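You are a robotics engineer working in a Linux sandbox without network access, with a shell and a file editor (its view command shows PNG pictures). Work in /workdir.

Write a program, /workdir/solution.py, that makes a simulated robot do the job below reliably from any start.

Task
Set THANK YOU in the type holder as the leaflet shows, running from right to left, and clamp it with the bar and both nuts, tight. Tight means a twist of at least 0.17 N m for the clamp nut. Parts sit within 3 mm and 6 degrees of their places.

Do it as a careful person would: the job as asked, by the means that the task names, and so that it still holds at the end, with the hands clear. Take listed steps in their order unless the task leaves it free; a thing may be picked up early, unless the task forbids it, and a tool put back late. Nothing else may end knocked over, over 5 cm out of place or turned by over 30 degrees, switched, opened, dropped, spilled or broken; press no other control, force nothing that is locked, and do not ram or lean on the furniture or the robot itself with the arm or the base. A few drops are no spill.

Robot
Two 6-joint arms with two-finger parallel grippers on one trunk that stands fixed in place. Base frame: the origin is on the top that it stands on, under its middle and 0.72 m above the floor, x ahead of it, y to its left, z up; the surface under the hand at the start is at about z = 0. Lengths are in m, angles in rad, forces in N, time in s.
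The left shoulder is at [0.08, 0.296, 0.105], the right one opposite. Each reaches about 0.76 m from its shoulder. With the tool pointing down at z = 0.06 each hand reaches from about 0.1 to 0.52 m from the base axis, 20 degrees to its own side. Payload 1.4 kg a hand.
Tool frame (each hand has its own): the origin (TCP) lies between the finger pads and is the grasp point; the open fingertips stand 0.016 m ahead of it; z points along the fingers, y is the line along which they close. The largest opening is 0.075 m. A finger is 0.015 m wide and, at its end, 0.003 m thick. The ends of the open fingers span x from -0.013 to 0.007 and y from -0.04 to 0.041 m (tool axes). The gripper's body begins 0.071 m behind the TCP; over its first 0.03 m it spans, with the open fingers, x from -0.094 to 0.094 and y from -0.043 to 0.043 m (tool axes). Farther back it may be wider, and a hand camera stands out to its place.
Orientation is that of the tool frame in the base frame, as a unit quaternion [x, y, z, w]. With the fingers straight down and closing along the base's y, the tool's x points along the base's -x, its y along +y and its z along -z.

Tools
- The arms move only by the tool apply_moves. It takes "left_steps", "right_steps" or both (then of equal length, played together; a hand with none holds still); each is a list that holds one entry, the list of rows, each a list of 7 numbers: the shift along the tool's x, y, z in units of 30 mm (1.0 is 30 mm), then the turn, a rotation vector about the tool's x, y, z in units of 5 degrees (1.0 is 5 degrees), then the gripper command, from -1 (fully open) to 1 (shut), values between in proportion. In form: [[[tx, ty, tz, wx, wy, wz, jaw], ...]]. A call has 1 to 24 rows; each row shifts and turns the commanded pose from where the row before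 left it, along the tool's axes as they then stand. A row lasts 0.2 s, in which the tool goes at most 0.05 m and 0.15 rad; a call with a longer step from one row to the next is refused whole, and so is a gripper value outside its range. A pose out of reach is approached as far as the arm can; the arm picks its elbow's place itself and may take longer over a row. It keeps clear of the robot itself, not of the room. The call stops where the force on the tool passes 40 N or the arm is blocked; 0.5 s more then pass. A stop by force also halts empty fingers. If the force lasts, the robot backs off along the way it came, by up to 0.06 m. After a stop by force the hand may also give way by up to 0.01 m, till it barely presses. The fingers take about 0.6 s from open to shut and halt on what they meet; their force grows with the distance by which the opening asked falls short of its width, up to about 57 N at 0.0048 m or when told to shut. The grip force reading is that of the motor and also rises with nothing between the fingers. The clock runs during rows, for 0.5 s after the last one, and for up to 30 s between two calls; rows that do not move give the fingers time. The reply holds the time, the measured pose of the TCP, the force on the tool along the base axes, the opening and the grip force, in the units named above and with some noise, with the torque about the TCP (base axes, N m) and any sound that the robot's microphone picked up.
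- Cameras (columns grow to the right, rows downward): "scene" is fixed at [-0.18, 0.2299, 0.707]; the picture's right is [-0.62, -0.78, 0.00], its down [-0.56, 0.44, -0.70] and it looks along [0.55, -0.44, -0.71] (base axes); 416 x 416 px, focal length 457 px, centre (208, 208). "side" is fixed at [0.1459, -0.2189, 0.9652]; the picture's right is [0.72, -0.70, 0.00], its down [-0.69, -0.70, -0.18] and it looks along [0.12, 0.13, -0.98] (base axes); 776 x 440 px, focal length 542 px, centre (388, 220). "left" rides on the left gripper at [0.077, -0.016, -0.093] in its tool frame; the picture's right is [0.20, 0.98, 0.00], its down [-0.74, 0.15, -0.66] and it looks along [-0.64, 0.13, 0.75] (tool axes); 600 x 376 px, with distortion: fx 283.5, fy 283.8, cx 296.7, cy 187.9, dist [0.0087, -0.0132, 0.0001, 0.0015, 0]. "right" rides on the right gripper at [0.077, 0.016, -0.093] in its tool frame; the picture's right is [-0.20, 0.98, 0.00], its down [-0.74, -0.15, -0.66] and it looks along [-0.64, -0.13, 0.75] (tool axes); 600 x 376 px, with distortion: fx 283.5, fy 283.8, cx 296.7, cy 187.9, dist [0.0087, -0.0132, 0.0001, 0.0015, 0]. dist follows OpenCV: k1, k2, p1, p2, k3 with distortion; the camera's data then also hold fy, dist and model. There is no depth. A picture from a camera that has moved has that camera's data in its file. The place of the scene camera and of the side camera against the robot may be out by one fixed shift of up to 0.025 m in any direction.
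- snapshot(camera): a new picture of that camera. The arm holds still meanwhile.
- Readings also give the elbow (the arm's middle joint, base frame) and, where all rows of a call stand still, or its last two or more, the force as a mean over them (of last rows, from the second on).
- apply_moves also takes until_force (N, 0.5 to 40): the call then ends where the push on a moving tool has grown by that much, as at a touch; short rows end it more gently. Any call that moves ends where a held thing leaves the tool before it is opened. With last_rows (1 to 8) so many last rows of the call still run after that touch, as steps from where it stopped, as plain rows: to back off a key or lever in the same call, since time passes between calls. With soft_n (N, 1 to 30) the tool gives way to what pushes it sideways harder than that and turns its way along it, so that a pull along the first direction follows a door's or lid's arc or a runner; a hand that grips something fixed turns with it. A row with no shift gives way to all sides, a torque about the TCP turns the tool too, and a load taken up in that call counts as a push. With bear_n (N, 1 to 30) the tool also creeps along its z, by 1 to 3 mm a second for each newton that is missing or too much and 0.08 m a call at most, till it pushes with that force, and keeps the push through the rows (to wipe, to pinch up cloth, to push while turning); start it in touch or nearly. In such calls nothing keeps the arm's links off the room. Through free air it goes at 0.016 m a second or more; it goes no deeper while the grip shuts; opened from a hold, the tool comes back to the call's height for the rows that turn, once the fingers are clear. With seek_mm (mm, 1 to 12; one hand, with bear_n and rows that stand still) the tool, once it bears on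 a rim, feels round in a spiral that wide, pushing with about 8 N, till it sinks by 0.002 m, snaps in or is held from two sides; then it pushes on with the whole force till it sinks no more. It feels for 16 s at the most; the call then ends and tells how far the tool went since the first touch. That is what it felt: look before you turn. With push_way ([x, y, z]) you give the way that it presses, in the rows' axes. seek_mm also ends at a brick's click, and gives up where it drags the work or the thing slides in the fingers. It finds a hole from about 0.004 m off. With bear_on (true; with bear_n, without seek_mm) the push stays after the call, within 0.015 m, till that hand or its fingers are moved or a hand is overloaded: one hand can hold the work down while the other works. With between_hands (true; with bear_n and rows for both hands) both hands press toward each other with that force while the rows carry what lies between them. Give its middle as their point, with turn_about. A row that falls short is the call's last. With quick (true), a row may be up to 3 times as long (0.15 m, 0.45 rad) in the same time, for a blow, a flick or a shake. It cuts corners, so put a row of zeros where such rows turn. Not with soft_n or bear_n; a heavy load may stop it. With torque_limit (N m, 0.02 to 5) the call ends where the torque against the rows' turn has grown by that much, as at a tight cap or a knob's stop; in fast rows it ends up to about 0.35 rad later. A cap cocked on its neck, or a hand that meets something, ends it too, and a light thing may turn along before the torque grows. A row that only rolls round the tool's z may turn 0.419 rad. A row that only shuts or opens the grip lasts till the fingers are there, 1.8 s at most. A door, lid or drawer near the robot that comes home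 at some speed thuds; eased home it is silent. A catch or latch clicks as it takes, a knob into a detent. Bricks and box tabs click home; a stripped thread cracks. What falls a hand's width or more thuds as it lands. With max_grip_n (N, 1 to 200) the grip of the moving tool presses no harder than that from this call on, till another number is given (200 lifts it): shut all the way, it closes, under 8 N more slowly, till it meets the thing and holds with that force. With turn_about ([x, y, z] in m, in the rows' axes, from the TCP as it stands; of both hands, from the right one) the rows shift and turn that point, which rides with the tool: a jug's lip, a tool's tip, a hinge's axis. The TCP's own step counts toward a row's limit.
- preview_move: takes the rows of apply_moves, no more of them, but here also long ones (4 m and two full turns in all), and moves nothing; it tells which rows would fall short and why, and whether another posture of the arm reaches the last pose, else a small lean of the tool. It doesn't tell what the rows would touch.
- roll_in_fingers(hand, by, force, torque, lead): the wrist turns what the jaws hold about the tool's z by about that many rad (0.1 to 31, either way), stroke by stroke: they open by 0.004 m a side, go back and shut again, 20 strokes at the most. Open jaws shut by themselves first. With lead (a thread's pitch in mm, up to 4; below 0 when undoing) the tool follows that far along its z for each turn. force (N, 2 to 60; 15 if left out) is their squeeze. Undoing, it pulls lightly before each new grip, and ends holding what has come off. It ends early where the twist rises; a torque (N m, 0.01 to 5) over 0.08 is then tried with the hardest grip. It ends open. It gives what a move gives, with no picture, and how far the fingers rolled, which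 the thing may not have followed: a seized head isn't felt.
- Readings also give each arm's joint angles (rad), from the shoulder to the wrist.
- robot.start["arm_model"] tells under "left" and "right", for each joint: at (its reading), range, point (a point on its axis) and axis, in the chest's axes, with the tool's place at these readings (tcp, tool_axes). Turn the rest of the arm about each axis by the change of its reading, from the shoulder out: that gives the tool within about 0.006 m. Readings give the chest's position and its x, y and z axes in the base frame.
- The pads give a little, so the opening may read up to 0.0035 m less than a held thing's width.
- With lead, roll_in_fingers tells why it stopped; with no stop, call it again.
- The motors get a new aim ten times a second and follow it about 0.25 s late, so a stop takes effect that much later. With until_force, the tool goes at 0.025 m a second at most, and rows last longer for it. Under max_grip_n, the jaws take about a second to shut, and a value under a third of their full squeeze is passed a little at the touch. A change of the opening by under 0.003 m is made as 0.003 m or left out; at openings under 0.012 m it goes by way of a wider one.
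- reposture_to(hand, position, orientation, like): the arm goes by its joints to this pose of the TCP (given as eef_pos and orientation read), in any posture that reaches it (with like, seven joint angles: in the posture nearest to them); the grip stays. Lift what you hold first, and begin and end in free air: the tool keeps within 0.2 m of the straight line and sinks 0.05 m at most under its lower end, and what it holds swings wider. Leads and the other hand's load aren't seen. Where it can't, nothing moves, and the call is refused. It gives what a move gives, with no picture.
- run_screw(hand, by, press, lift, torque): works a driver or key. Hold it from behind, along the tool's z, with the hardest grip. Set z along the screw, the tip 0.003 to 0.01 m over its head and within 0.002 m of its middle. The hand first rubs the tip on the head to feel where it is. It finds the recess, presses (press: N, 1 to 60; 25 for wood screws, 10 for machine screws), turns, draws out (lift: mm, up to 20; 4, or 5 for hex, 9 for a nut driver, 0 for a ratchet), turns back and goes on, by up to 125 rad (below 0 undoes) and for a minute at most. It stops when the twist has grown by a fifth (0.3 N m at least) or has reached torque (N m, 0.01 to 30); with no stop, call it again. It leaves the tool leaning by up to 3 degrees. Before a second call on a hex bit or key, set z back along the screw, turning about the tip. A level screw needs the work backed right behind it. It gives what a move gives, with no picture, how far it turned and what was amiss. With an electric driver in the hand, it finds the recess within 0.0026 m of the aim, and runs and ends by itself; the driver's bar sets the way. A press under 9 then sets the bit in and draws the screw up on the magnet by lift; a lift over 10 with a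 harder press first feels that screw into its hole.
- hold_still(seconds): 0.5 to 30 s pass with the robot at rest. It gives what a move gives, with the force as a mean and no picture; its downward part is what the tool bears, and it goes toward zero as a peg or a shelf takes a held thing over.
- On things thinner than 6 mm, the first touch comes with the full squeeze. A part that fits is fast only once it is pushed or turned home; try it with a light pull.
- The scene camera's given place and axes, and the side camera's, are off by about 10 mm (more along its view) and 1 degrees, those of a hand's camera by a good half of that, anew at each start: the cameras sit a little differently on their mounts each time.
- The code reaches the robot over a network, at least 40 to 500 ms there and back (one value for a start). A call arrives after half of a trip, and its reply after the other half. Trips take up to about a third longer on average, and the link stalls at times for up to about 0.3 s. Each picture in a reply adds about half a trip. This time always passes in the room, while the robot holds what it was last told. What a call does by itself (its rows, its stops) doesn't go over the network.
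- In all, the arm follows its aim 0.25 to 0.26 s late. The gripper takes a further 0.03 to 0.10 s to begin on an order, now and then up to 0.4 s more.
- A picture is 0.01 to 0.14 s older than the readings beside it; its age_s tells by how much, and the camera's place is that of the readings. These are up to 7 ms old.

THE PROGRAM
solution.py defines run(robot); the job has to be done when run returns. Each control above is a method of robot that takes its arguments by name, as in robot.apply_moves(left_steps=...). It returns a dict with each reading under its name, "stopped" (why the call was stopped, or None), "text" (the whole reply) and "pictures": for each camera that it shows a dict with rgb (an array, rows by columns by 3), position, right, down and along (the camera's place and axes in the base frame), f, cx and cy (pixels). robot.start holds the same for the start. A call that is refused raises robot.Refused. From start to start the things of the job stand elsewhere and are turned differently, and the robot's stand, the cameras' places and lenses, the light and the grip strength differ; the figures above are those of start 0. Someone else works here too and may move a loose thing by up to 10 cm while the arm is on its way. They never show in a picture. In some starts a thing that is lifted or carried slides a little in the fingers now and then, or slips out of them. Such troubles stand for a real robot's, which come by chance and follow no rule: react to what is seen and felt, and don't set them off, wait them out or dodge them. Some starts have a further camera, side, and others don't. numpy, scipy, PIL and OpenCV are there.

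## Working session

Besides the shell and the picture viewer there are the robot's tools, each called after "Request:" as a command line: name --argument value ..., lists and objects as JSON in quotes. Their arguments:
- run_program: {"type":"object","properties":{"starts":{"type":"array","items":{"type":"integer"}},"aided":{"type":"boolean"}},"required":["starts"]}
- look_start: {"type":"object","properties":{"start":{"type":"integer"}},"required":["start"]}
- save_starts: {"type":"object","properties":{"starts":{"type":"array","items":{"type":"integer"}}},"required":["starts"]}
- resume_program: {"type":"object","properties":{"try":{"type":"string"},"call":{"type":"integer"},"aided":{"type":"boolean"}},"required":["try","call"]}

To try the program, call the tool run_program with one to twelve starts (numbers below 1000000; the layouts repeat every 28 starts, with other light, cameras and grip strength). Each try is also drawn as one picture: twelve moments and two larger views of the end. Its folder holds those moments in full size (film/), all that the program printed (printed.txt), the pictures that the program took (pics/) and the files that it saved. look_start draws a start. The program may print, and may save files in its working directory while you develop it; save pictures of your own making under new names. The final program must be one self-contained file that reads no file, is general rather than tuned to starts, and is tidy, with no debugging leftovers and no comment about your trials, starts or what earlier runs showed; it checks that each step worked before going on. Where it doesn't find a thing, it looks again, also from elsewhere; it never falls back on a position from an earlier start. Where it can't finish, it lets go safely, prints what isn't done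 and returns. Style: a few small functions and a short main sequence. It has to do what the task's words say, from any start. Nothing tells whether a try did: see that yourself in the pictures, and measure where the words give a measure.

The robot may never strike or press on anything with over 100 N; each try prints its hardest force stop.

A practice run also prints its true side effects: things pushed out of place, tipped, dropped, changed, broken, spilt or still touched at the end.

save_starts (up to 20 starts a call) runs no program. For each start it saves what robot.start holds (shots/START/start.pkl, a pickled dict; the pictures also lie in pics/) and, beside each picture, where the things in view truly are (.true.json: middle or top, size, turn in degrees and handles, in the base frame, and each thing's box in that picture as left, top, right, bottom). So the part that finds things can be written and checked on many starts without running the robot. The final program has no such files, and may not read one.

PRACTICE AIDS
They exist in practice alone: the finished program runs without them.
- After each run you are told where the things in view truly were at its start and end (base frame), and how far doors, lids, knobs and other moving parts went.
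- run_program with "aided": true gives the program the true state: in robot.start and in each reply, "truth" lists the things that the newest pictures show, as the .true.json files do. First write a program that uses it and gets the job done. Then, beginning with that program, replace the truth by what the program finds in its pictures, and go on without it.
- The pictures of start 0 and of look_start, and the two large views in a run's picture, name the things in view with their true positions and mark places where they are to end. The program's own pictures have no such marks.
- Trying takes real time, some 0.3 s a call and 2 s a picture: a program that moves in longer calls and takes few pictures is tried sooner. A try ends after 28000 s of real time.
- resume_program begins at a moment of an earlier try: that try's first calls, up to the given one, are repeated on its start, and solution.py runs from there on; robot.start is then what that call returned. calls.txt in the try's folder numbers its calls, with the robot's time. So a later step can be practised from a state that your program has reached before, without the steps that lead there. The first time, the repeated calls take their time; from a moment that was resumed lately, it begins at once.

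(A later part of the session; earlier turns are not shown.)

```bash
cd /workdir && cat src/a_geometry.py src/b_view.py
```

```text
"""Set THANK YOU in the type holder and clamp it with the bar and both nuts.

All poses are 4x4 matrices in the holder's frame: the origin lies on the table under the
holder's middle, x runs to the right along the slot, y away from the robot, z up. The hand
camera is located against the mat and the holder in every picture, which also calibrates
the arm; parts are found by fitting their edges.
"""
import contextlib
import itertools

import cv2
import numpy as np
from scipy.spatial import ConvexHull
from scipy.spatial.transform import Rotation

MM = 0.001
DEG = np.pi / 180
EX, EY, EZ = np.eye(3)


class Trouble(Exception):
    """A step did not work out."""


# ---------------------------------------------------------------- poses and solids

def unit(v):
    return v / (np.linalg.norm(v, axis=-1, keepdims=True) + 1e-12)


def frame(turn=(0, 0, 0), place=(0, 0, 0)):
    """Poses from rotation vectors and positions."""
    turn, place = np.broadcast_arrays(np.asarray(turn, float), np.asarray(place, float))
    pose = np.zeros(turn.shape[:-1] + (4, 4))
    pose[..., :3, :3] = Rotation.from_rotvec(np.array(turn).reshape(-1, 3)).as_matrix().reshape(turn.shape + (3,))
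    pose[..., :3, 3], pose[..., 3, 3] = place, 1
    return pose


def from_axes(x, z, place=(0, 0, 0)):
    """Poses with the given z axis and the x axis nearest to the given one."""
    x, z, place = np.broadcast_arrays(np.asarray(x, float), unit(np.asarray(z, float)), place)
    y = unit(np.cross(z, x))
    pose = frame(place=place)
    pose[..., :3, :3] = np.stack([np.cross(y, z), y, z], -1)
    return pose


def inv(pose):
    return np.linalg.inv(pose)


def carry(pose, points):
    return np.asarray(points) @ pose[..., :3, :3].swapaxes(-1, -2) + pose[..., None, :3, 3]


def gap(a, b):
    """Shift and rotation vector that lead from pose b to pose a."""
    turn = a[..., :3, :3] @ b[..., :3, :3].swapaxes(-1, -2)
    turn = Rotation.from_matrix(turn.reshape(-1, 3, 3)).as_rotvec().reshape(turn.shape[:-1])
    return np.concatenate([a[..., :3, 3] - b[..., :3, 3], turn], -1)


def nudge(pose, step):
    """The inverse of gap: shift a pose and turn it about its own origin."""
    moved = frame(step[..., 3:]) @ pose
    moved[..., :3, 3] = pose[..., :3, 3] + step[..., :3]
    return moved


def shifted(pose, shift):
    return frame(place=shift) @ pose


def heading(angle):
    return np.stack([np.cos(angle), np.sin(angle), np.zeros_like(angle)], -1)


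def grid(*axes):
    return np.stack(np.meshgrid(*axes, indexing='ij'), -1).reshape(-1, len(axes)).astype(float)


def outline(x, y, z):
    """The closed, counter-clockwise corner list of a level rectangle."""
    return np.array([[x[i], y[j], z] for i, j in ((0, 0), (1, 0), (1, 1), (0, 1), (0, 0))], float)


def along(lines, step):
    """Evenly spaced points and their directions on polylines, as an (n, 2, 3) array."""
    samples = []
    for line in lines:
        for a, b in itertools.pairwise(np.asarray(line, float)):
            n = max(1, round(np.linalg.norm(b - a) / step))
            samples += [(a + (b - a) * (k + .5) / n, unit(b - a)) for k in range(n)]
    return np.array(samples)


class Solid:
    """A convex body."""

    def __init__(self, corners):
        self.corners = np.asarray(corners, float)
        planes = np.unique(ConvexHull(self.corners).equations.round(6) + 0., axis=0)
        self.normals, self.offsets = planes[:, :3], planes[:, 3]

    def moved(self, pose):
        return Solid(carry(pose, self.corners))

    def distance(self, points):
        """A lower bound of the distance, negative inside."""
        return (points @ self.normals.T + self.offsets).max(-1)

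    def hides(self, points, eye, grow):
        """Whether the body, grown by a margin, stands between the points and the eye."""
        near = points @ self.normals.T + self.offsets - grow
        far = (eye @ self.normals.T + self.offsets - grow)[..., None, :]
        cross = near / np.where(near == far, 1e-12, near - far)
        return np.where(near > 0, np.where(far < near, cross, 2), 0).max(-1) < np.where(far > 0, np.where(near > 0, 0, cross), 1).min(-1)


def box(x, y, z):
    return Solid(grid(x, y, z))


# ---------------------------------------------------------------- the work place and the hand

MAT_X, MAT_Y, MAT_Z = (-.2692, .2694), (-.0797, .1692), .008
HOLDER_X, HOLDER_Y, HOLDER_Z = (-.1221, .1221), (-.0381, .0381), .030
SLOT_X, SLOT_Y, SLOT_Z = (-.0739, .0739), (-.01435, .0092), .021
HOLDER = box(HOLDER_X, HOLDER_Y, (MAT_Z, HOLDER_Z))
MAT_EDGES = along([outline(MAT_X, MAT_Y, MAT_Z)], .005)
HOLDER_EDGES = along([outline(HOLDER_X, HOLDER_Y, HOLDER_Z)[::-1]], .003)
SLOT_EDGES = along([outline(SLOT_X, SLOT_Y, HOLDER_Z)], .002)
MAT_LINES = along([[(x, -.075, MAT_Z), (x, .165, MAT_Z)] for x in .0195 + .0254 * np.arange(-11, 10)] +
                  [[(-.265, y, MAT_Z), (.265, y, MAT_Z)] for y in .0075 + .0254 * np.arange(-3, 7)], .008)

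OPEN = .075
TIP, FRONT = .016, .0065
FINGER_OUTER = MM * np.array([(6.5, 3.22, 15), (6.5, 5.18, 4), (6.5, 6.96, -6), (6.5, 9.59, -15),
                              (6.5, 15.85, -30), (6.5, 20.83, -42)])
FINGER_INNER = MM * np.array([(6.5, 0, 16), (-4.7, 0, 16), (-23.73, .47, -5), (-43.55, 1.55, -30)])
FINGER = [MM * np.array(part) for part in (
    [(6.5, 0, 16), (-4.7, 0, 16), (6.5, 3, 16), (-4.7, 3, 16), (6.5, 1, -10), (6.5, 7.7, -10), (-27.7, .7, -10), (-27.7, 7.7, -10)],
    [(6.5, 1, -10), (6.5, 7.7, -10), (-27.7, .7, -10), (-27.7, 7.7, -10), (6.5, 3, -48), (6.5, 24.5, -48), (-62, 3, -48), (-62, 24.5, -48)],
    [(6.5, 3, -48), (6.5, 25.5, -48), (-94, 3, -52), (-94, 25.5, -52), (6.5, 3, -71), (6.5, 25.5, -71), (-94, 3, -71), (-94, 25.5, -71)])]
PALM = box((-.094, .016), (-.065, .065), (-.105, -.0635))


def both_fingers(points, width):
    return [points * [1, side, 1] + [0, side * width / 2, 0] for side in (1, -1)]


def hand_solids(width):
    return [Solid(corners) for part in FINGER for corners in both_fingers(part, width)] + [PALM]


# ---------------------------------------------------------------- pictures and edge fitting

def blur(image, sigma):
    return cv2.GaussianBlur(image, (0, 0), sigma)


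def slopes(image):
    return cv2.Sobel(image, -1, 1, 0, scale=1 / 8), cv2.Sobel(image, -1, 0, 1, scale=1 / 8)


def doubled(normal):
    """Directions with their angle doubled, so that opposite ones agree."""
    x, y = normal[..., 0], normal[..., 1]
    return np.stack([x * x - y * y, 2 * x * y], -1)


class View:
    """A picture with its camera's pose and the hand that stands in front of it."""

    def __init__(self, picture, width=OPEN):
        self.picture, self.rgb = picture, np.asarray(picture['rgb'])
        self.size = np.array(self.rgb.shape[1::-1])
        self.focal = np.array([picture['f'], picture.get('fy', picture['f'])])
        self.centre = np.array([picture['cx'], picture['cy']]) - .5
        self.dist = np.array(picture.get('dist', np.zeros(5)), float)
        self.read = self.pose = from_axes(picture['right'], picture['along'], picture['position'])
        self.width, self.mount, self.fields = width, None, {}

    @property
    def eye(self):
        return self.pose[:3, 3]

    @property
    def tool(self):
        return self.pose @ inv(self.mount)

    def project(self, points):
        local = (points - self.eye) @ self.pose[:3, :3]
        flat = np.clip(local[..., :2] / np.maximum(local[..., 2:], 1e-3), -3, 3)
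        x, y = flat[..., 0], flat[..., 1]
        r = np.minimum(x * x + y * y, 2.2)
        k1, k2, p1, p2, k3 = self.dist
        gain = 1 + r * (k1 + r * (k2 + r * k3))
        bent = [x * gain + 2 * p1 * x * y + p2 * (r + 2 * x * x), y * gain + p1 * (r + 2 * y * y) + 2 * p2 * x * y]
        return np.stack(bent, -1) * self.focal + self.centre

    def inside(self, pixels, border=3):
        return ((pixels > border) & (pixels < self.size - 1 - border)).all(-1)

    def sample(self, image, pixels):
        """Read an image of any scale at pixel positions."""
        at = ((pixels + .5) * (image.shape[1] / self.size[0]) - .5).astype(np.float32).reshape(-1, 2)
        rows = np.resize(at, (len(at) // 1024 + 1, 1024, 2))
        values = cv2.remap(image, rows, None, cv2.INTER_LINEAR).reshape((-1,) + image.shape[2:])
        return values[:len(at)].reshape(pixels.shape[:-1] + image.shape[2:])

    def field(self, name):
        if name not in self.fields:
            self.fields[name] = getattr(self, name)().astype(np.float32)
        return self.fields[name]

    def free(self):
        """1 where the room is seen, 0 on the hand and at the picture's border."""
        mask = np.ones(self.rgb.shape[:2], np.uint8)
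        if self.mount is not None:
            for solid in hand_solids(self.width):
                pixels = self.project(carry(self.tool, solid.corners)).round().astype(np.int32)
                cv2.fillConvexPoly(mask, cv2.convexHull(pixels), 0)
        return cv2.erode(mask, np.ones((7, 7)), borderValue=0)

    def greenness(self):
        red, green, _ = cv2.split(blur(self.rgb.astype(np.float32), 1))
        return (green - red) / (green + red + 20)

    def borders(self):
        """The fall of the greenness: the outlines of the mat and of what lies on it."""
        return np.dstack(slopes(-self.field('greenness'))) * self.field('free')[..., None] / .025

    def lines(self):
        """Thin bright lines, by strength and doubled direction."""
        gx, gy = slopes(np.log(blur(self.rgb.astype(np.float32).mean(2), .8) + 15))
        (xx, xy), (_, yy) = slopes(gx), slopes(gy)
        return np.dstack([yy - xx, -2 * xy]) / .008

    def edges(self):
        """Colour edges at twice the resolution, by strength and doubled direction."""
        image = cv2.resize(blur(self.rgb.astype(np.float32), .6), None, fx=2, fy=2, interpolation=cv2.INTER_CUBIC)
        gx, gy = slopes(image)
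        field = blur(np.dstack([(gx * gx - gy * gy).sum(2), 2 * (gx * gy).sum(2)]), .8)
        field /= np.sqrt(np.linalg.norm(field, axis=2, keepdims=True)) + 1e-6
        return field / (.03 * cv2.resize(blur(self.rgb.astype(np.float32).mean(2), 5) + 40, None, fx=2, fy=2))[..., None]

    def rough(self):
        """Edges of capped strength, blurred for a search."""
        field = self.field('edges')
        return cv2.resize(blur(field / np.maximum(1, np.linalg.norm(field, axis=2, keepdims=True)), 2), tuple(self.size))

    def sees(self, points, solids=()):
        """Whether points are in the picture and hidden neither by the hand nor by the solids."""
        seen = self.inside(self.project(points))
        for solid in solids:
            seen[seen] = ~solid.hides(points[seen], self.eye, -.2 * MM)
        if self.mount is not None:
            doubt = seen & (self.sample(self.field('free'), self.project(points)) < .5)
            local, hidden = carry(inv(self.tool), points[doubt]), False
            for solid in hand_solids(self.width):
                hidden = hidden | solid.hides(local, self.mount[:3, 3], .5 * MM)
            seen[doubt] = ~hidden
        return seen

    def normals(self, points, directions):
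        """Pixels of edge points, the edges' normals there, and their length in pixels per metre."""
        pixels = self.project(points)
        run = (self.project(points + 1e-4 * directions) - pixels) / 1e-4
        return pixels, unit(run[..., ::-1] * [-1, 1]), np.linalg.norm(run, axis=-1)

    def hits(self, name, points, directions, reach):
        """Where a field peaks across model edges.

        Gives each point's pixels per metre of shift along the three axes, and the offsets and
        strengths of the peaks on its normal.
        """
        pixels, normal, _ = self.normals(points, directions)
        step = .5 if reach < 5 else 1
        offsets = np.arange(-reach - step, reach + 1.5 * step, step)
        values = self.sample(self.field(name), pixels[..., None, :] + offsets[:, None] * normal[..., None, :])
        values = np.einsum('...sk,...k->...s', values, (normal if name == 'borders' else doubled(normal)).astype(np.float32))
        a, b, c = values[..., :-2], values[..., 1:-1], values[..., 2:]
        strength = np.where((b > a) & (b >= c) & (b > .2), np.minimum(b, 1 + .1 * b), 0)
        place = offsets[1:-1] + step * .5 * (a - c) / np.minimum(a - 2 * b + c, -1e-6)
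        best = np.argsort(-strength, -1)[..., :3 if reach < 10 else 8]
        lever = [((self.project(points + 1e-5 * axis) - pixels) * normal).sum(-1) / 1e-5 for axis in np.eye(3)]
        return np.stack(lever, -1), np.take_along_axis(place, best, -1), np.take_along_axis(strength, best, -1)


def twist_rows(lever, points, pivot):
    """How edge points move across their edges as their body shifts, and turns about a pivot."""
    return np.concatenate([lever, np.cross(points - pivot, lever)], -1)


def settle(rows, places, strengths, sigmas, stiffness, pull, weights=1.):
    """The step that best lays edge points on their peaks, with ever narrower matching.

    Gives the step, the information matrix and each point's support, from 0 to about 1.
    """
    step = np.zeros(rows.shape[:-2] + rows.shape[-1:])
    for sigma in sigmas:
        miss = places - rows @ step[..., None]
        share = strengths * np.exp(-.5 * (miss / sigma) ** 2)
        share *= np.asarray(weights)[..., None] / (share.sum(-1, keepdims=True) + .25) / sigma ** 2
        information = (rows.swapaxes(-1, -2) * share.sum(-1)[..., None, :]) @ rows + stiffness
        force = ((share * places).sum(-1)[..., None] * rows).sum(-2) + pull
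        step = np.linalg.solve(information, force[..., None])[..., 0]
    miss = places - rows @ step[..., None]
    return step, information, (np.minimum(strengths, 1) * np.exp(-.5 * (miss / sigma) ** 2)).max(-1)


def landmarks(view, reach):
    """The mat's and the holder's edges in a view: rows for the camera's pose, and the peaks."""
    kinds = [('borders', MAT_EDGES), ('borders', HOLDER_EDGES)] if reach > 10 else [
        ('borders', MAT_EDGES), ('edges', HOLDER_EDGES), ('edges', SLOT_EDGES), ('lines', MAT_LINES)]
    found = []
    for name, model in kinds:
        points, directions = model[view.sees(model[:, 0], [HOLDER])].swapaxes(0, 1)
        lever, places, strengths = view.hits(name, points, directions, reach)
        found.append((-twist_rows(lever, points, view.eye), places, strengths))
    return [np.concatenate(column) for column in zip(*found)]


def find_mat(pictures):
    """The holder's frame in the robot's, roughly, from the fixed cameras."""
    cells = grid(np.arange(-.3, .9, .01), np.arange(-.8, .8, .01), [MAT_Z])
    green = []
    for view in map(View, pictures):
        pixels = view.project(cells)
        green.append(np.clip(view.sample(view.field('greenness'), pixels) * 8, -.5, 1) * view.inside(pixels))
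    green = np.mean(green, 0).reshape(120, 160).astype(np.float32)
    best = []
    for angle in np.arange(0, 360, 2) * DEG:
        x, y, _ = (grid(np.arange(-35, 36), np.arange(-35, 36), [0]) * .01 @ frame(angle * EZ)[:3, :3]).T
        beyond = np.maximum(np.abs(x) - MAT_X[1], np.abs(y - np.mean(MAT_Y)) - np.ptp(MAT_Y) / 2)
        holder = (np.abs(x) < HOLDER_X[1]) & (np.abs(y) < HOLDER_Y[1])
        match = cv2.filter2D(green, -1, np.where(holder, -1., np.where(beyond < 0, 1., -1. * (beyond < .04))).reshape(71, 71))
        match = np.where(cells @ heading(angle + np.pi / 2) > 0, match.ravel(), -np.inf)
        best.append((match.max(), angle, cells[match.argmax()] * [1, 1, 0]))
    _, angle, place = max(best, key=lambda entry: entry[0])
    return frame(angle * EZ, place)


def find_mount(views, nominal):
    """The hand camera's true pose in the tool frame, from the open fingers in its pictures."""
    lines = [FINGER_OUTER[:3], FINGER_OUTER[3:], FINGER_INNER, MM * np.array([(6.5, .7, 16), (6.5, 2.2, 16)])]
    points, directions = along([side for line in lines for side in both_fingers(line, OPEN)], 1.5 * MM).swapaxes(0, 1)
    view = View(dict(views[0].picture))
    view.pose = nominal
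    view.fields = {name: np.median([other.field(name) for other in views], 0) for name in ('edges', 'rough')}
    shifts = grid(*[np.arange(-24, 25, 1.5) * MM] * 3)
    wanted = doubled(view.normals(points, directions)[1])
    score = [(view.sample(view.fields['rough'], view.project(points - part[:, None])) * wanted).sum((1, 2))
             for part in np.array_split(shifts, 16)]
    view.pose = shifted(nominal, shifts[np.concatenate(score).argmax()])
    stiffness = np.diag(np.repeat([.02, .003], 3) ** -2)
    for reach in (4, 3, 2):
        lever, places, strengths = view.hits('edges', points, directions, reach)
        step, _, support = settle(-twist_rows(lever, points, view.eye), places, strengths,
                                  np.geomspace(reach / 2, .5, 5), stiffness, stiffness @ gap(nominal, view.pose))
        view.pose = nudge(view.pose, step)
    if support.mean() < .5:
        raise Trouble('the fingers are not recognised in the hand camera')
    return view.pose
```

```bash
cd /workdir && cat src/c_arm.py src/d_motion.py
```

```text
# ---------------------------------------------------------------- the arm

BAND = DEG * np.array([.35, 1.1, .8, .78, .78, .65])
PLAY = DEG * np.array([.16, .05, .03, .09, .14, .06])
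SPREAD = np.repeat([.04, .06, .06, .0008, .001, .003, .0012], [3, 3, 6, 6, 3, 3, 6])


class Chain:
    """The nominal kinematics of an arm in the robot's frame."""

    def __init__(self, start, side):
        model, chest = start['arm_model'][side], np.array(start['chest position'])
        self.rest, self.limits, points, axes = (np.delete(np.array(model[key], float), 2, 0)
                                                for key in ('at', 'range', 'point', 'axis'))
        self.points, self.axes = points + chest, unit(axes)
        self.home = from_axes(model['tool_axes'][0], model['tool_axes'][2], model['tcp'] + chest)

    def links(self, joints):
        turns = frame(self.axes * (joints - self.rest)[..., None]) @ frame(place=-self.points)
        turns[..., :3, 3] += self.points
        return np.stack(list(itertools.accumulate(np.moveaxis(turns, -3, 0), np.matmul)), -3)

    def forward(self, joints):
        return self.links(joints)[..., -1, :, :] @ self.home

    def inverse(self, goals, seed=None):
        """Joint angles for tool poses, and how far they stay from their limits (negative: no solution)."""
        if seed is None:
            out = goals[..., :3, 3] - .19 * goals[..., :3, 2] - .044 * goals[..., :3, 0] - self.points[0]
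            seed = [0, .2, 1.5, 1.2, 1.57, 0] + np.arctan2(out[..., 1:2], out[..., :1]) * self.axes[0, 2] * np.eye(6)[0]
            near = inv(self.forward(seed)) @ goals
            seed[..., 5] = np.arctan2(near[..., 1, 0], near[..., 0, 0]) * np.sign(self.axes[5] @ self.home[:3, 2])
        joints = np.broadcast_to(seed, goals.shape[:-2] + (6,))
        for _ in range(14):
            links = self.links(joints)
            pose = links[..., -1, :, :] @ self.home
            miss = gap(goals, pose)
            if np.abs(miss).max() < 1e-6:
                break
            axes = (links[..., :3, :3] @ self.axes[..., None])[..., 0]
            slope = twist_rows(axes, carry(links, self.points[:, None])[..., 0, :], pose[..., None, :3, 3])[..., [3, 4, 5, 0, 1, 2]]
            step = np.linalg.solve(slope @ slope.swapaxes(-1, -2) + 1e-5 * np.eye(6), slope @ miss[..., None])[..., 0]
            joints = joints + step * .5 / np.maximum(.5, np.abs(step).max(-1, keepdims=True))
        room = np.minimum(joints - self.limits[:, 0] - [0, 0, .25, 0, .3, 0], self.limits[:, 1] - joints).min(-1)
        return joints, np.where(np.abs(miss).max(-1) < 1e-4, room, -1)


class Arm:
    """An arm with its camera, calibrated in the holder's frame as it goes."""

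    def __init__(self, robot, side, holder):
        self.robot, self.side, self.chain = robot, side, Chain(robot.start, side)
        self.base, self.state, self.doubt = inv(holder), np.zeros(30), np.diag(SPREAD ** 2)
        self.nominal = self.mount = inv(self.chain.home) @ View(robot.start['pictures'][side]).read
        self.reply, self.joints, self.lag = robot.start, self.chain.rest, np.zeros(6)
        self.aim, self.seen, self.opening, self.adrift = self.chain.rest, self.chain.rest, OPEN, True

    def reading(self, name):
        return np.array(self.reply[f'{self.side}_{name}'])

    @property
    def width(self):
        return float(self.reading('gripper_width'))

    def ends(self, state):
        return nudge(self.base, state[..., :6]), frame(state[..., 21:24], state[..., 18:21])

    def bend(self, state, lag):
        """The links' angles less the motors'."""
        return state[..., 6:12] + state[..., 24:] - lag * (PLAY + state[..., 12:18])

    def tool_at(self, joints, lag=0, state=None):
        state = self.state if state is None else state
        base, flange = self.ends(state)
        return base @ self.chain.forward(joints + self.bend(state, lag)) @ flange

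    @property
    def tool(self):
        return self.tool_at(self.joints, self.lag)

    def solve(self, tools, seed=None):
        """Motor angles for true tool poses, and their room to the limits."""
        base, flange = self.ends(self.state)
        joints = self.chain.inverse(inv(base) @ tools @ inv(flange), seed)[0] - self.bend(self.state, 0)
        miss = np.abs(gap(self.tool_at(joints), tools)).max(-1)
        return joints, np.where(miss < 1e-4, self.chain.inverse(self.chain.forward(joints), joints)[1], -1)

    def track(self, joints):
        self.lag = np.clip(self.lag + (joints - self.joints) / PLAY, -1, 1)
        self.joints = joints

    def call(self, name, **arguments):
        self.reply = getattr(self.robot, name)(**arguments)
        self.track(np.delete(self.reading('joint angles'), 2))

    def play(self, aims, still=3, pace=1., **options):
        """Send the motors' aims through the given angles, on straight lines in joint space."""
        poses = [self.chain.forward(self.aim)]
        for a, b in itertools.pairwise([self.aim, *aims]):
            probe = self.chain.forward(np.linspace(a, b, 17))
            speed = np.linalg.norm(gap(probe[1:], probe[:-1]).reshape(16, 2, 3), axis=2) / [.045, .14]
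            poses += list(self.chain.forward(np.linspace(a, b, int(16 * speed.max() / pace) + 2)[1:]))
        rows = np.vstack([gap(inv(poses[:-1]) @ poses[1:], np.eye(4)) / np.repeat([.03, 5 * DEG], 3), np.zeros((still, 6))])
        rows = np.c_[rows, np.full(len(rows), 1 - 2 * self.opening / OPEN)]
        for part in np.array_split(rows, -(-len(rows) // 24)):
            self.call('apply_moves', **{f'{self.side}_steps': [part.tolist()]}, **options)
            cut = self.reply['stopped'] or next((key for key in self.reply if 'out of reach' in key), None)
            if cut:
                self.aim, self.adrift = self.joints, True
                raise Trouble(cut)
        self.aim = aims[-1]

    def anchor(self):
        """After a call was cut short, make the commanded pose known again."""
        if self.adrift:
            pose, joints = self.chain.forward(self.joints), self.joints
            with contextlib.suppress(self.robot.Refused):
                self.call('reposture_to', hand=self.side, position=pose[:3, 3].tolist(), like=np.insert(joints, 2, 0).tolist(),
                          orientation=Rotation.from_matrix(pose[:3, :3]).as_quat().tolist())
                self.aim, self.adrift = joints, False

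    def swing(self, *goals, **options):
        """Move the motors through joint angles, leading each by its friction."""
        self.anchor()
        aims, lead = [], self.aim - self.joints
        for a, b in itertools.pairwise([self.joints, *goals]):
            lead = np.where(np.abs(b - a) > .02 * DEG, BAND * np.sign(b - a), lead)
            aims += [a + lead, b + lead]
        self.play(aims, **options)

    def snapshot(self):
        view = View(self.robot.snapshot(camera=self.side)['pictures'][self.side], self.width)
        self.track(self.chain.inverse(view.read @ inv(self.nominal), self.joints)[0])
        view.joints, view.lag, view.mount = self.joints, self.lag, self.mount
        return view

    def predict(self, view):
        """Set a view's pose from the calibration; gives that pose's slope by the calibration's terms."""
        poses = self.tool_at(view.joints, view.lag, self.state + 1e-6 * np.eye(31, 30, -1)) @ self.mount
        view.pose, view.mount = poses[0], self.mount
        return gap(poses[1:], poses[0]).T / 1e-6

    def locate(self, view):
        """Fit a view to the mat and the holder, and learn from it. Gives the share of edges found."""
        keep = np.r_[np.ones(24), np.full(6, np.exp(-np.abs(view.joints - self.seen).max() / .3 - .1))]
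        self.state, self.seen = self.state * keep, view.joints
        self.doubt = self.doubt * np.outer(keep, keep) + np.diag((1 - keep ** 2) * SPREAD ** 2)
        slope = self.predict(view)
        stiffness = inv(slope @ self.doubt @ slope.T + np.diag(np.repeat([.1 * MM, .0003], 3) ** 2))
        expected = view.pose
        for reach in (6, 2.5):
            step, information, support = settle(*landmarks(view, reach), np.geomspace(reach / 2, .6, 5), stiffness,
                                                stiffness @ gap(expected, view.pose), .1)
            view.pose = nudge(view.pose, step)
        gain = self.doubt @ slope.T @ stiffness
        self.state = self.state + gain @ gap(view.pose, expected)
        self.doubt = self.doubt - gain @ (inv(stiffness) - inv(information)) @ gain.T
        return support.sum() / (len(support) + 10)

    def calibrate(self, views):
        """Find the camera's mount, the arm's base and the joints' offsets from a few views of the mat."""
        self.mount = find_mount(views, self.nominal)
        stiffness = np.diag(SPREAD ** -2)
        for reach in (90, 70, 50, 35, 25, 16, 11, 8, 5, 4):
            found = []
            for view in views:
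                slope = self.predict(view)
                rows, places, strengths = landmarks(view, reach)
                found.append((rows @ slope, places, strengths))
            self.state += settle(*map(np.concatenate, zip(*found)), np.geomspace(reach / 2, reach / 4, 4), stiffness,
                                 -stiffness @ self.state, .1)[0]
        return [self.locate(view) for view in views]


# ---------------------------------------------------------------- moving and looking

SAFE_Z = .062
RESTS = [box((x - .004, x + .004), (.095, .145), (MAT_Z, .018)) for x in (-.07, .07)]
STUDS = [box((x - .003, x + .003), (-.025, -.019), (HOLDER_Z, .042)) for x in (.104, -.104)]
WRIST = [box((-.01, .105), (-.005, .04), (-.135, -.088)), box((-.09, 0), (-.045, .045), (-.27, -.105))]


def down(yaw, pitch=0., roll=0.):
    """Tool poses with the fingers down and the camera looking along a heading."""
    yaw, pitch, roll = (np.asarray(angle)[..., None] for angle in (yaw, pitch, roll))
    return frame(yaw * EZ) @ np.diag([-1., 1, -1, 1]) @ frame(pitch * EY) @ frame(roll * EX)


def leaflet(left=-.33, right=.3):
    return Solid([(x, y, z) for x in (left, right) for y, z in ((.209, 0), (.4, .265), (.42, 0))])


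def furniture(arm):
    """The tall things: the leaflet, the robot's pole and the arm's own foot."""
    base = arm.ends(arm.state)[0]
    ring = heading(np.arange(8) * np.pi / 4)
    return [leaflet()] + [Solid(carry(base, np.vstack([ring * radius, ring * radius + height * EZ]) + place * (1 - EZ)))
                        for place, radius, height in ((np.zeros(3), .065, .8), (arm.chain.points[0], .055, .3))]


def hull(arm, load=()):
    """Points that span the hand and its load, in the tool frame."""
    return np.vstack([solid.corners for solid in hand_solids(arm.opening) + WRIST] + list(load))


def aloft(arm, tools, load=(), height=SAFE_Z):
    """Whether the hand and its load are above all parts and off the furniture."""
    points = carry(tools, hull(arm, load))
    return (points[..., 2].min(-1) > height) & np.all([solid.distance(points).min(-1) > .008 for solid in furniture(arm)], 0)


def raised(arm, joints, load=()):
    """The nearest posture above the given one from which the arm can travel."""
    tool = arm.tool_at(joints)
    rise = max(0, SAFE_Z + .01 - carry(tool, hull(arm, load))[:, 2].min())
    out = unit((tool[:3, 3] - carry(arm.base, arm.chain.points)[0]) * (1 - EZ))
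    steps = [np.r_[rise * EZ, np.cross(out, EZ) * lean] for lean in np.arange(0, 25, 3) * DEG]
    options, room = arm.solve(nudge(np.tile(tool, (len(steps), 1, 1)), np.array(steps)), joints)
    return options[np.argmax(np.minimum(room, .02))] if room.max() > 0 else joints


def travel(arm, goal, load=(), **options):
    """Go to a posture over everything that lies on the table."""
    start, end = raised(arm, arm.joints, load), raised(arm, goal, load)
    middle = arm.solve(shifted(down(np.pi / 2), [0, -.03, .13]))[0]
    for blend in (0, .25, .5, .75, 1):
        vias = [np.r_[(posture + blend * (middle - posture))[:5], posture[5]] for posture in (start, end)]
        route = [start, *vias, end]
        path = np.concatenate([np.linspace(a, b, 12)[1:-1] for a, b in itertools.pairwise(route) if np.any(a != b)] + [vias])
        if aloft(arm, arm.tool_at(path), load, SAFE_Z - .008).all():
            break
    arm.swing(*route, goal, **options)


def viewpoints(arm, targets, distance, step):
    """Postures from which the camera sees one of the targets just ahead of the fingers."""
    turns = down(*(grid(np.arange(0, 360, step), [-18, 5, 28], [-25, 0, 25]) * DEG).T)
    spot = arm.mount[:3, 3] + distance * np.array([-.42, 0, .91])
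    tools = (frame(place=targets)[:, None] @ turns @ frame(place=-spot)).reshape(-1, 4, 4)
    tools = tools[aloft(arm, tools, height=.05)]
    joints, room = arm.solve(tools)
    return joints[room > .06], tools[room > .06]


def choose_views(arm, targets, cells, distance, count, known=()):
    """Postures that show the cells well and from different sides, in a short order."""
    joints, tools = viewpoints(arm, targets, distance, 20 if len(targets) < 5 else 40)
    lens = View(arm.robot.start['pictures'][arm.side])
    lens.pose, lens.mount = arm.mount, arm.mount

    def worth(tool):
        pixels = lens.project(carry(inv(tool), cells))
        rays = cells - (tool @ arm.mount)[..., None, :3, 3]
        sharp = np.minimum(1, distance / np.linalg.norm(rays, axis=-1)) ** 3 * -unit(rays)[..., 2]
        return sharp * lens.sample(cv2.erode(lens.field('free'), np.ones((25, 25)), borderValue=0), pixels), unit(rays)

    def served(gains, rays, gain, ray):
        return gains * (1 - gain * (.45 + .55 * np.exp(-np.linalg.norm(rays - ray, axis=-1) / .5)))

    gains, rays = worth(tools)
    gains *= (1 - .8 * (1 + tools[:, 2, 2]))[:, None]
    for view in known:
        gains = served(gains, rays, *worth(view.tool))
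    chosen, order = [], [arm.joints]
    for _ in range(min(count, len(joints))):
        best = (gains.sum(1) / (1 + .1 * np.abs(joints - arm.joints).max(1))).argmax()
        gains = served(gains, rays, *worth(tools[best]))
        chosen.append(joints[best])
    while chosen:
        order.append(chosen.pop(np.argmin(np.abs((chosen - order[-1]) * [3, 3, 3, 1, 1, 1]).max(1))))
    return order[1:]


def look(arm):
    view = arm.snapshot()
    view.support = arm.locate(view)
    return view


def take_views(arm, postures):
    views = []
    for posture in postures:
        with contextlib.suppress(Trouble):
            travel(arm, posture)
        views.append(look(arm))
    return views


def prepare(robot):
    """Park the left arm and calibrate the right one over the mat."""
    pictures = robot.start['pictures']
    holder = find_mat([pictures[name] for name in ('scene', 'side') if name in pictures])
    idle, arm = Arm(robot, 'left', holder), Arm(robot, 'right', holder)
    idle.swing(idle.chain.inverse(shifted(down(80 * DEG), [.1, .5, .14]))[0])
    views = []
    for x, y, yaw in ((.17, -.07, 90), (.1, -.02, 30), (-.05, -.02, 20), (-.12, -.07, 90), (-.1, .04, 165), (.08, .01, 130)):
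        joints, room = arm.solve(shifted(down(yaw * DEG + np.array([0, -.3, .3, -.6])), [x, y, .12]))
        if room.max() > .03:
            arm.swing(joints[np.argmax(room > .03)])
            views.append(arm.snapshot())
    if np.median(arm.calibrate(views)) < .4:
        raise Trouble('the mat is not recognised')
    return arm, views
```

```bash
cd /workdir && cat src/e_parts.py; cat dev/build.py dev/exp2.py dev/data.py dev/replay.py
```

```text
# ---------------------------------------------------------------- the parts and their recognition

def arc(x, y, a, b, turn=(0, 360)):
    return (heading(np.linspace(*turn, 13) * DEG)[:, :2] * (a, b) + (x, y)).tolist()


WIDTHS = dict(T=13, H=14.7, A=15.6, N=14.8, K=13.8, Y=13.6, O=16, U=14.3)
STROKES = dict(T=[[(-1, 1), (1, 1)], [(0, 1), (0, -1)]], H=[[(-1, -1), (-1, 1)], [(1, -1), (1, 1)], [(-1, 0), (1, 0)]],
               A=[[(-1, -1), (0, 1), (1, -1)], [(-.6, -.35), (.6, -.35)]], N=[[(-1, 1), (-1, -1), (1, 1), (1, -1)]],
               K=[[(1, -1), (1, 1)], [(-1, 1), (1, -.2)], [(-1, -1), (.35, .15)]], O=[arc(0, 0, 1, 1)],
               Y=[[(-1, 1), (0, 0), (1, 1)], [(0, 0), (0, -1)]], U=[[(-1, 1), *arc(0, -.28, 1, .72, (180, 360)), (1, 1)]])
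FACE = grid(np.arange(-6, 6.1, .75), np.arange(-5.25, 10.6, .75), [22.3]) * MM
UPRIGHT, ON_SIDE, ON_END = [np.zeros(3)], [90 * DEG * EY, -90 * DEG * EY], [-90 * DEG * EX, 180 * DEG * EY, 66 * DEG * EX]


class Shape:
    """A part's solids, its edges and the turns in which it can rest. The origin is under its middle."""

    def __init__(self, name, solids, lines, rests, step=2 * MM):
        self.name, self.solids, self.rests = name, solids, frame(rests)
        self.edges, self.step = along(lines, step), step
        self.corners = np.vstack([solid.corners for solid in solids])
        self.middle = EZ * self.corners[:, 2].max() / 2

    def shown(self, poses, view):
        """Which edge points the part itself doesn't hide."""
        eye = carry(inv(poses), view.eye[None])[..., 0, :]
        return ~np.any([solid.hides(self.edges[:, 0], eye, -.2 * MM) for solid in self.solids], 0)


def circle(x, z, radius, corners=16):
    return heading(np.linspace(0, 2 * np.pi, corners + 1)) * radius + [x, 0, z]


def type_shape(name, width, height):
    half, foot = width / 2, 9.2
    profile = [(-11.5, 0), (11.5, 0), (11.5, height), (-6.5, height), (-6.5, foot), (-11.5, foot), (-11.5, 0)]
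    lines = [[(x, y, max(z, .6)) for y, z in profile] for x in (-half, half)]
    lines += list(np.swapaxes(lines, 0, 1)[:-1])
    solids = [Solid(MM * grid((-half, half), y, z)) for y, z in (((-6.5, 11.5), (0, height)), ((-11.5, 11.5), (0, foot)))]
    image = np.zeros((300, 300), np.uint8)
    for stroke in STROKES.get(name, ()):
        cv2.polylines(image, [((np.array(stroke) * (half - 2.4, 6.35) + (15, 17.6)) * 10).round().astype(np.int32)], False, 1, 29)
    for contour in cv2.findContours(image, cv2.RETR_LIST, cv2.CHAIN_APPROX_NONE)[0]:
        lines.append([(x / 10 - 15, y / 10 - 15, 22.3) for x, y in (*contour[::16, 0], contour[0, 0])])
    shape = Shape(name, solids, [np.array(line) * MM for line in lines], UPRIGHT + ON_SIDE + ON_END)
    shape.width, shape.height = width * MM, height * MM
    shape.glyph = blur(image.astype(np.float32), 5)[tuple((FACE[:, 1::-1] / MM * 10 + 150).round().astype(int).T)]
    return shape


LETTERS = {name: type_shape(name, width, 21.2) for name, width in WIDTHS.items()}
UNREAD, SPACER = type_shape('unread letter', 14.4, 21.2), type_shape('spacer', 10, 20)
NUT = Shape('nut', [Solid(np.vstack([circle(0, z, .0122, 12)[1:] for z in (0, .008)]))],
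            [circle(0, .008, .0122), circle(0, .0005, .0122), circle(0, .008, .003, 8)], UPRIGHT)
BAR = Shape('bar', [box((-.116, .116), (-.012, .012), (0, .004)), box((-.05, .05), (-.003, .003), (0, .012))],
            [outline((-.116, .116), (-.012, .012), z) for z in (0, .004)] + [outline((-.05, .05), (-.003, .003), z) for z in (.004, .0118)] +
            [circle(x, z, .0032, 8) for x in (-.104, .104) for z in (0, .004)], UPRIGHT + [138 * DEG * EX, -138 * DEG * EX], 4 * MM)


class Part:
    def __init__(self, shape, pose, score=0., support=0.):
        self.shape, self.pose, self.score, self.support = shape, pose, score, support

    @property
    def middle(self):
        return carry(self.pose, self.shape.middle[None])[0]

    @property
    def solids(self):
        return [solid.moved(self.pose) for solid in self.shape.solids]


def ground(points):
    """The height of the table, the mat or the holder under points."""
    def within(x, y):
        return (points[..., 0] > x[0]) & (points[..., 0] < x[1]) & (points[..., 1] > y[0]) & (points[..., 1] < y[1])
    return np.select([within(SLOT_X, SLOT_Y), within(HOLDER_X, HOLDER_Y), within(MAT_X, MAT_Y)], [SLOT_Z, HOLDER_Z, MAT_Z])


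def sight(shape, poses, view, solids):
    """A shape's edge points and directions for each pose, and how much each counts in a view."""
    points, directions = carry(poses, shape.edges[:, 0]), shape.edges[:, 1] @ poses[..., :3, :3].swapaxes(-1, -2)
    pixels, normal, scale = view.normals(points, directions)
    return points, directions, np.minimum(scale * shape.step / 3, 1) * shape.shown(poses, view) * view.sees(points, solids)


def refine(shape, poses, views, solids, spread, reaches=(4, 2.5, 2)):
    """Fit poses of a shape to the edges in some views; gives them as parts, the best first."""
    centring = frame(place=shape.middle)
    start = poses = poses @ centring
    stiffness = np.diag(np.asarray(spread, float) ** -2)
    for reach in reaches:
        found = []
        for view in views:
            points, directions, weights = sight(shape, poses @ inv(centring), view, solids)
            lever, places, strengths = view.hits('edges', points, directions, reach)
            found.append((twist_rows(lever, points, poses[:, None, :3, 3]), places, strengths, weights))
        rows, places, strengths, weights = (np.concatenate(column, 1) for column in zip(*found))
        step, _, support = settle(rows, places, strengths, np.geomspace(reach / 2, .7, 4), stiffness, gap(start, poses) @ stiffness, .4 * weights)
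        poses = nudge(poses, step)
    scores, shares = ((support - .35) * weights).sum(1), (support * weights).sum(1) / (weights.sum(1) + 1)
    return sorted(map(Part, [shape] * len(poses), poses @ inv(centring), scores, shares), key=lambda part: -part.score)


def resting_poses(shape, place):
    """The ways a shape can stand or lie about a place, or lean there on the mat's edge."""
    yaws = frame(np.arange(0, 360 if shape is not NUT else 1, 10)[:, None] * DEG * EZ)
    turns = (yaws @ shape.rests[:, None]).reshape(-1, 4, 4)
    around = heading(np.arange(4) * np.pi / 2)
    levels = ground(place + .014 * around)
    options = [(turns, level) for level in set(levels)]
    for out, level in zip(around, levels):
        if level < MAT_Z <= levels.max():
            options += [(frame(np.cross(EZ, out) * tilt * DEG) @ turns[:3 * len(yaws)], 0) for tilt in (22, 36)]
    poses = []
    for turns, level in options:
        shift = np.r_[place[:2], 0] - carry(turns, shape.middle[None])[:, 0]
        shift[:, 2] = level - carry(turns, shape.corners)[..., 2].min(1)
        poses.append(shifted(turns, shift))
    return np.concatenate(poses)


def search(shape, poses, shifts, views, solids, count):
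    """The poses, each at its best shift, whose edges agree best with the views."""
    scores = 0
    for view in views:
        points, directions = carry(poses, shape.edges[:, 0]), shape.edges[:, 1] @ poses[:, :3, :3].swapaxes(-1, -2)
        pixels, normal, scale = view.normals(points, directions)
        weights = np.minimum(scale * shape.step / 3, 1) * shape.shown(poses, view)
        middle = points.mean((0, 1))
        moves = (view.project(middle + shifts) - view.project(middle)).astype(np.float32)
        values = view.sample(view.field('rough'), pixels.astype(np.float32).reshape(len(poses), 1, -1, 2) + moves[:, None])
        wanted = (doubled(normal) * weights[..., None]).astype(np.float32).reshape(len(poses), -1, 1)
        scores = scores + (values.reshape(len(poses), len(shifts), -1) @ wanted)[..., 0] - .15 * weights.sum(1, keepdims=True)
    best = np.argsort(-scores.max(1))[:count]
    return shifted(poses[best], shifts[scores[best].argmax(1)])


def read(part, views, solids):
    """How well each glyph agrees with a letter's face."""
    points = carry(part.pose, FACE + grid([-.7, 0, .7], [-.7, 0, .7], [0])[:, None] * MM)
    glyphs = unit(np.array([shape.glyph - shape.glyph.mean() for shape in LETTERS.values()]))
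    total, weights = 0, .15
    for view in views:
        weight = max(0, unit(view.eye - points[4, 0]) @ part.pose[:3, 2] - .2) * view.sees(points[4], solids).mean() ** 4
        face = view.sample(view.rgb[..., 1], view.project(points)).astype(float)
        total = total + weight * (unit(face - face.mean(1, keepdims=True)) @ glyphs.T).max(0)
        weights += weight
    return total / weights


def nearest_views(views, place, solids, count=4):
    """The closest views that show the whole of a small part, from different sides."""
    probe = place + grid([-.01, .01], [-.01, .01], [0])
    views = [view for view in views if view.sees(probe, solids).all()]
    chosen = []
    while views and len(chosen) < count:
        rays = np.array([view.eye - place for view in views])
        alike = sum(np.exp(-np.linalg.norm(unit(rays) - unit(view.eye - place), axis=1) / .4) for view in chosen)
        chosen.append(views.pop(np.argmin(np.linalg.norm(rays, axis=1) * (1 + .5 * alike))))
    return chosen


LEVEL = [.004, .004, .0004, .01, .01, .15]
LOOSE = [.004, .004, .002, .12, .12, .15]


def recognise(place, views, solids):
    """The small part that best explains the views at a place."""
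    shifts = grid(*[np.arange(-9, 10, 1.8) * MM] * 2, [0])
    parts = []
    for shape in (NUT, SPACER, UNREAD):
        poses = search(shape, resting_poses(shape, place), shifts, views[:3], solids, 2 if shape is NUT else 10)
        parts += refine(shape, poses, views, solids, LOOSE, (3, 2))
    for part in [part for part in parts if part.shape is UNREAD]:
        match = read(part, views, solids)
        if match.max() > .4:
            parts += refine(list(LETTERS.values())[match.argmax()], part.pose[None], views, solids, LOOSE, (2.5, 2))
    return sorted(parts, key=lambda part: -part.score)


CELLS = grid(np.arange(-.38, .38, .002), np.arange(-.28, .25, .002), [0]).reshape(380, -1, 3)
CELLS[..., 2] = blur(np.where(ground(CELLS) > 0, .018, .008), 2)


def clutter(views, solids):
    """A map of the table that is high where the views show edges that the solids don't explain."""
    total, counts = 0, 0
    for view in views:
        known = view.field('free').copy()
        for solid in solids:
            cv2.fillConvexPoly(known, cv2.convexHull(view.project(solid.corners).round().astype(np.int32)), 0)
        for line in (outline(MAT_X, MAT_Y, z) for z in (0, MAT_Z)):
            cv2.polylines(known, [view.project(along([line], .01)[:, 0]).round().astype(np.int32)], True, 0, 3)
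        pixels = view.project(CELLS)
        valid = view.sample(cv2.erode(known, np.ones((5, 5))), pixels)
        edges = view.sample(np.clip(np.linalg.norm(view.field('edges'), axis=2) - .8, 0, 1), pixels)
        cover = blur(valid, 3)
        good = (cover > .4) & (np.linalg.norm(CELLS - view.eye, axis=2) < .36)
        total, counts = total + good * np.log(blur(edges * valid, 3) / (cover + .05) + .02), counts + good
    return blur(np.exp((total + .5 * np.log(.02)) / (counts + .5)), 1)


def peaks(values, least):
    found = (values == cv2.dilate(values, np.ones((9, 9)))) & (values > least)
    return CELLS[found][np.argsort(-values[found])]


def find_leaflet(busy):
    band = np.minimum(busy[:, CELLS[0, :, 1] > .21].max(1), .2)
    middle = CELLS[np.convolve(band, np.ones(210), 'same').argmax(), 0, 0]
    return leaflet(middle - .215, middle + .215)


def fit_bar(poses, views, solids, reaches):
    cover = [(view.sees(carry(poses[0], BAR.edges[:, 0])) / np.linalg.norm(view.eye - poses[0, :3, 3])).sum() for view in views]
    return refine(BAR, poses, [views[i] for i in np.argsort(cover)[-6:]], solids, [.02, .02, .008, .1, .1, .1], reaches)


def find_bar(busy, views, solids):
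    """The bar is the longest stretch of clutter that its edges fit."""
    level, guesses, bars = np.clip(busy, 0, .15) - .06, [], []
    for yaw in np.arange(0, 180, 3) * DEG:
        x, y, _ = np.abs(grid(np.arange(-66, 67), np.arange(-66, 67), [0]) * .002 @ frame(yaw * EZ)[:3, :3]).T
        match = cv2.filter2D(level, -1, (np.where(x < .116, 1., -1. * (x < .13)) * (y < .012)).reshape(133, 133))
        guesses += [(match[tuple(cell)], frame(yaw * EZ, CELLS[tuple(cell)])) for cell in np.argwhere(match == cv2.dilate(match, np.ones((21, 21))))]
    guesses = [guess for _, guess in sorted(guesses, key=lambda entry: -entry[0])[:200]]
    while guesses and len(bars) < 3 and not any(bar.support > .68 for bar in bars):
        guess = guesses[0]
        poses = np.array([guess @ frame(place=[0, 0, z]) @ frame(roll * DEG * EX) @ frame(place=-BAR.middle)
                          for roll in (0, 22, -22, 138, -138) for z in (-.004, .005)])
        pose = fit_bar(poses, views, solids, (12, 7, 4, 2.5))[0].pose
        bars.append(fit_bar(pose @ frame(place=np.arange(-24, 25, 6)[:, None] * MM * EX), views, solids, (6, 3, 2))[0])
        guesses = [other for other in guesses if np.abs(carry(inv(guess) @ other, [[.1, 0, 0], [-.1, 0, 0]])[:, 1]).max() > .02]
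    return max(bars, key=lambda bar: bar.score)
import sys,glob
src=''.join(open(f).read() for f in sorted(glob.glob('/workdir/src/*.py')))
open('/workdir/dev/main.py','w').write(src)
mode=sys.argv[1] if len(sys.argv)>1 else 'main'
if mode=='final': open('/workdir/solution.py','w').write(src)
elif mode!='none':
    exp='' if mode=='main' else open(f'/workdir/dev/{mode}.py').read()
    wrap=open('/workdir/dev/wrap.py').read()
    open('/workdir/solution.py','w').write(src+'\n'+exp+'\n'+wrap)
print(len(src.splitlines()),'lines')
def run(robot):
    arm,views=prepare(robot)
    print(len(views),arm.state.reshape(5,6)[:2].ravel()*1000)
    t=_time.process_time()
    ps=choose_views(arm,grid(np.linspace(-.27,.27,7),np.linspace(-.17,.17,5),[.015]),grid(np.arange(-.32,.33,.03),np.arange(-.23,.22,.03),[.015]),.21,16,views)
    print('plan',_time.process_time()-t)
    for p in ps:
        try:travel(arm,p)
        except Trouble as e:print('CUT',e,arm.reply['text'][-400:-200])
        short=[k for k in arm.reply if 'reach' in k];v=look(arm);views.append(v)
        print(v.tool[:3,3]*1000,gap(v.tool,arm.tool_at(p))*1000,round(v.support,2),short)
    _pk.dump(([v.pose for v in views],arm.mount,arm.state,arm.base),open('poses.pkl','wb'))
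from replay import *
from main import *
from montage import montage
import truth,time
def survey(run):
    R=Replay(run);poses,mount,state,base=pickle.load(open(R.d+'/poses.pkl','rb'))
    views=[View(R.reply(n)['pictures']['right']) for n,e in enumerate(R.L) if e[0]=='snapshot']
    for v,p in zip(views,poses):v.pose=p;v.mount=mount
    return views
def truepose(s):
    T=truth.things(s);H=[t for t in T if t['name']=='type holder'][0];W=inv(frame(H['yaw']*DEG*EZ,[*H['centre'][:2],0]))
    return [(t['name'].replace('letter ','').replace(' type','').replace('blank ','').replace('clamp ',''),W@frame(t['yaw']*DEG*EZ,t['centre']),t) for t in T if 'holder' not in t['name'] and 'board' not in t['name']]
RUNS=['011_start0','011_start2']+[f'012_start{s}' for s in (4,5,12,13,15,23,26,27)]
def crop(v,p,r=.03,models=(),size=400):
    u=v.project(p);k=r*v.focal[0]/np.linalg.norm(v.eye-p);sc=size/2/k
    M=np.array([[sc,0,size/2-u[0]*sc],[0,sc,size/2-u[1]*sc]]);im=cv2.warpAffine(v.rgb[...,::-1].copy(),M,(size,size),flags=cv2.INTER_CUBIC)
    im=(255*(im/255)**.7).astype(np.uint8)
    for P in models:
        if isinstance(P,Part):P=carry(P.pose,P.shape.edges[P.shape.shown(P.pose,v),0])
        for w in (v.project(P)-u)*sc+size/2: cv2.circle(im,tuple((w*16).astype(int)),14,(0,0,255),-1,cv2.LINE_AA,4)
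    return im
def armof(run):
    R=Replay(run);poses,mount,state,base=pickle.load(open(R.d+'/poses.pkl','rb'));A=Arm(R,'right',inv(base));A.state=state;A.mount=mount;return A
def tilt(p):return np.degrees(np.arccos(np.clip(p[2,2],-1,1)))
import pickle,cv2,numpy as np,sys,glob,os
sys.path.insert(0,'/workdir/dev')
def load(run):
    d=run if os.path.isdir(run) else glob.glob(f'/workdir/runs/{run}*')[0]
    L=[]
    with open(d+'/log.pkl','rb') as f:
        while True:
            try:L.append(pickle.load(f))
            except EOFError:break
    return d,L
class Refused(Exception):pass
class End(BaseException):pass
class Replay:
    Refused=Refused
    def __init__(s,run):
        s.d,s.L=load(run);s.start=s.L[0][2];s.n=0
    def number(s,n):
        if not hasattr(s,'_no') or callable(s._no):
            ks=sorted({int(os.path.basename(f).split('_')[0]) for f in glob.glob(s.d+'/pics/*.png')})
            s._no=dict(zip([i for i,e in enumerate(s.L) if isinstance(e[2],dict) and e[2].get('pictures')],ks))
        return s._no[n]
    def reply(s,n):
        name,kw,r=s.L[n]
        if isinstance(r,dict) and r.get('pictures') and n:
            k=s.number(n)
            r=dict(r);r['pictures']={c:dict(p,rgb=cv2.imread(f'{s.d}/pics/{k:03d}_{c}.png')[...,::-1].copy()) for c,p in r['pictures'].items()}
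        return r
    def __getattr__(s,name):
        def call(**kw):
            s.n+=1
            if s.n>=len(s.L):raise End()
            if s.L[s.n][0]!=name: print('DIVERGED at',s.n,name,s.L[s.n][0]);raise End()
            r=s.reply(s.n)
            if isinstance(r,str):raise Refused(r)
            return r
        return call
def draw(view,models,scale=1,im=None,col=(0,0,255),solids=()):
    if im is None: im=cv2.resize(view.rgb[...,::-1].copy(),None,fx=scale,fy=scale,interpolation=cv2.INTER_CUBIC)
    for P in models:
        if P.ndim==3:P=P[:,0]
        P=P[view.sees(P,solids)]
        for u in (view.project(P)+.5)*scale-.5: cv2.circle(im,tuple((u*16).astype(int)),10,col,-1,cv2.LINE_AA,4)
    return im
np.set_printoptions(suppress=True,linewidth=200,precision=2)
```

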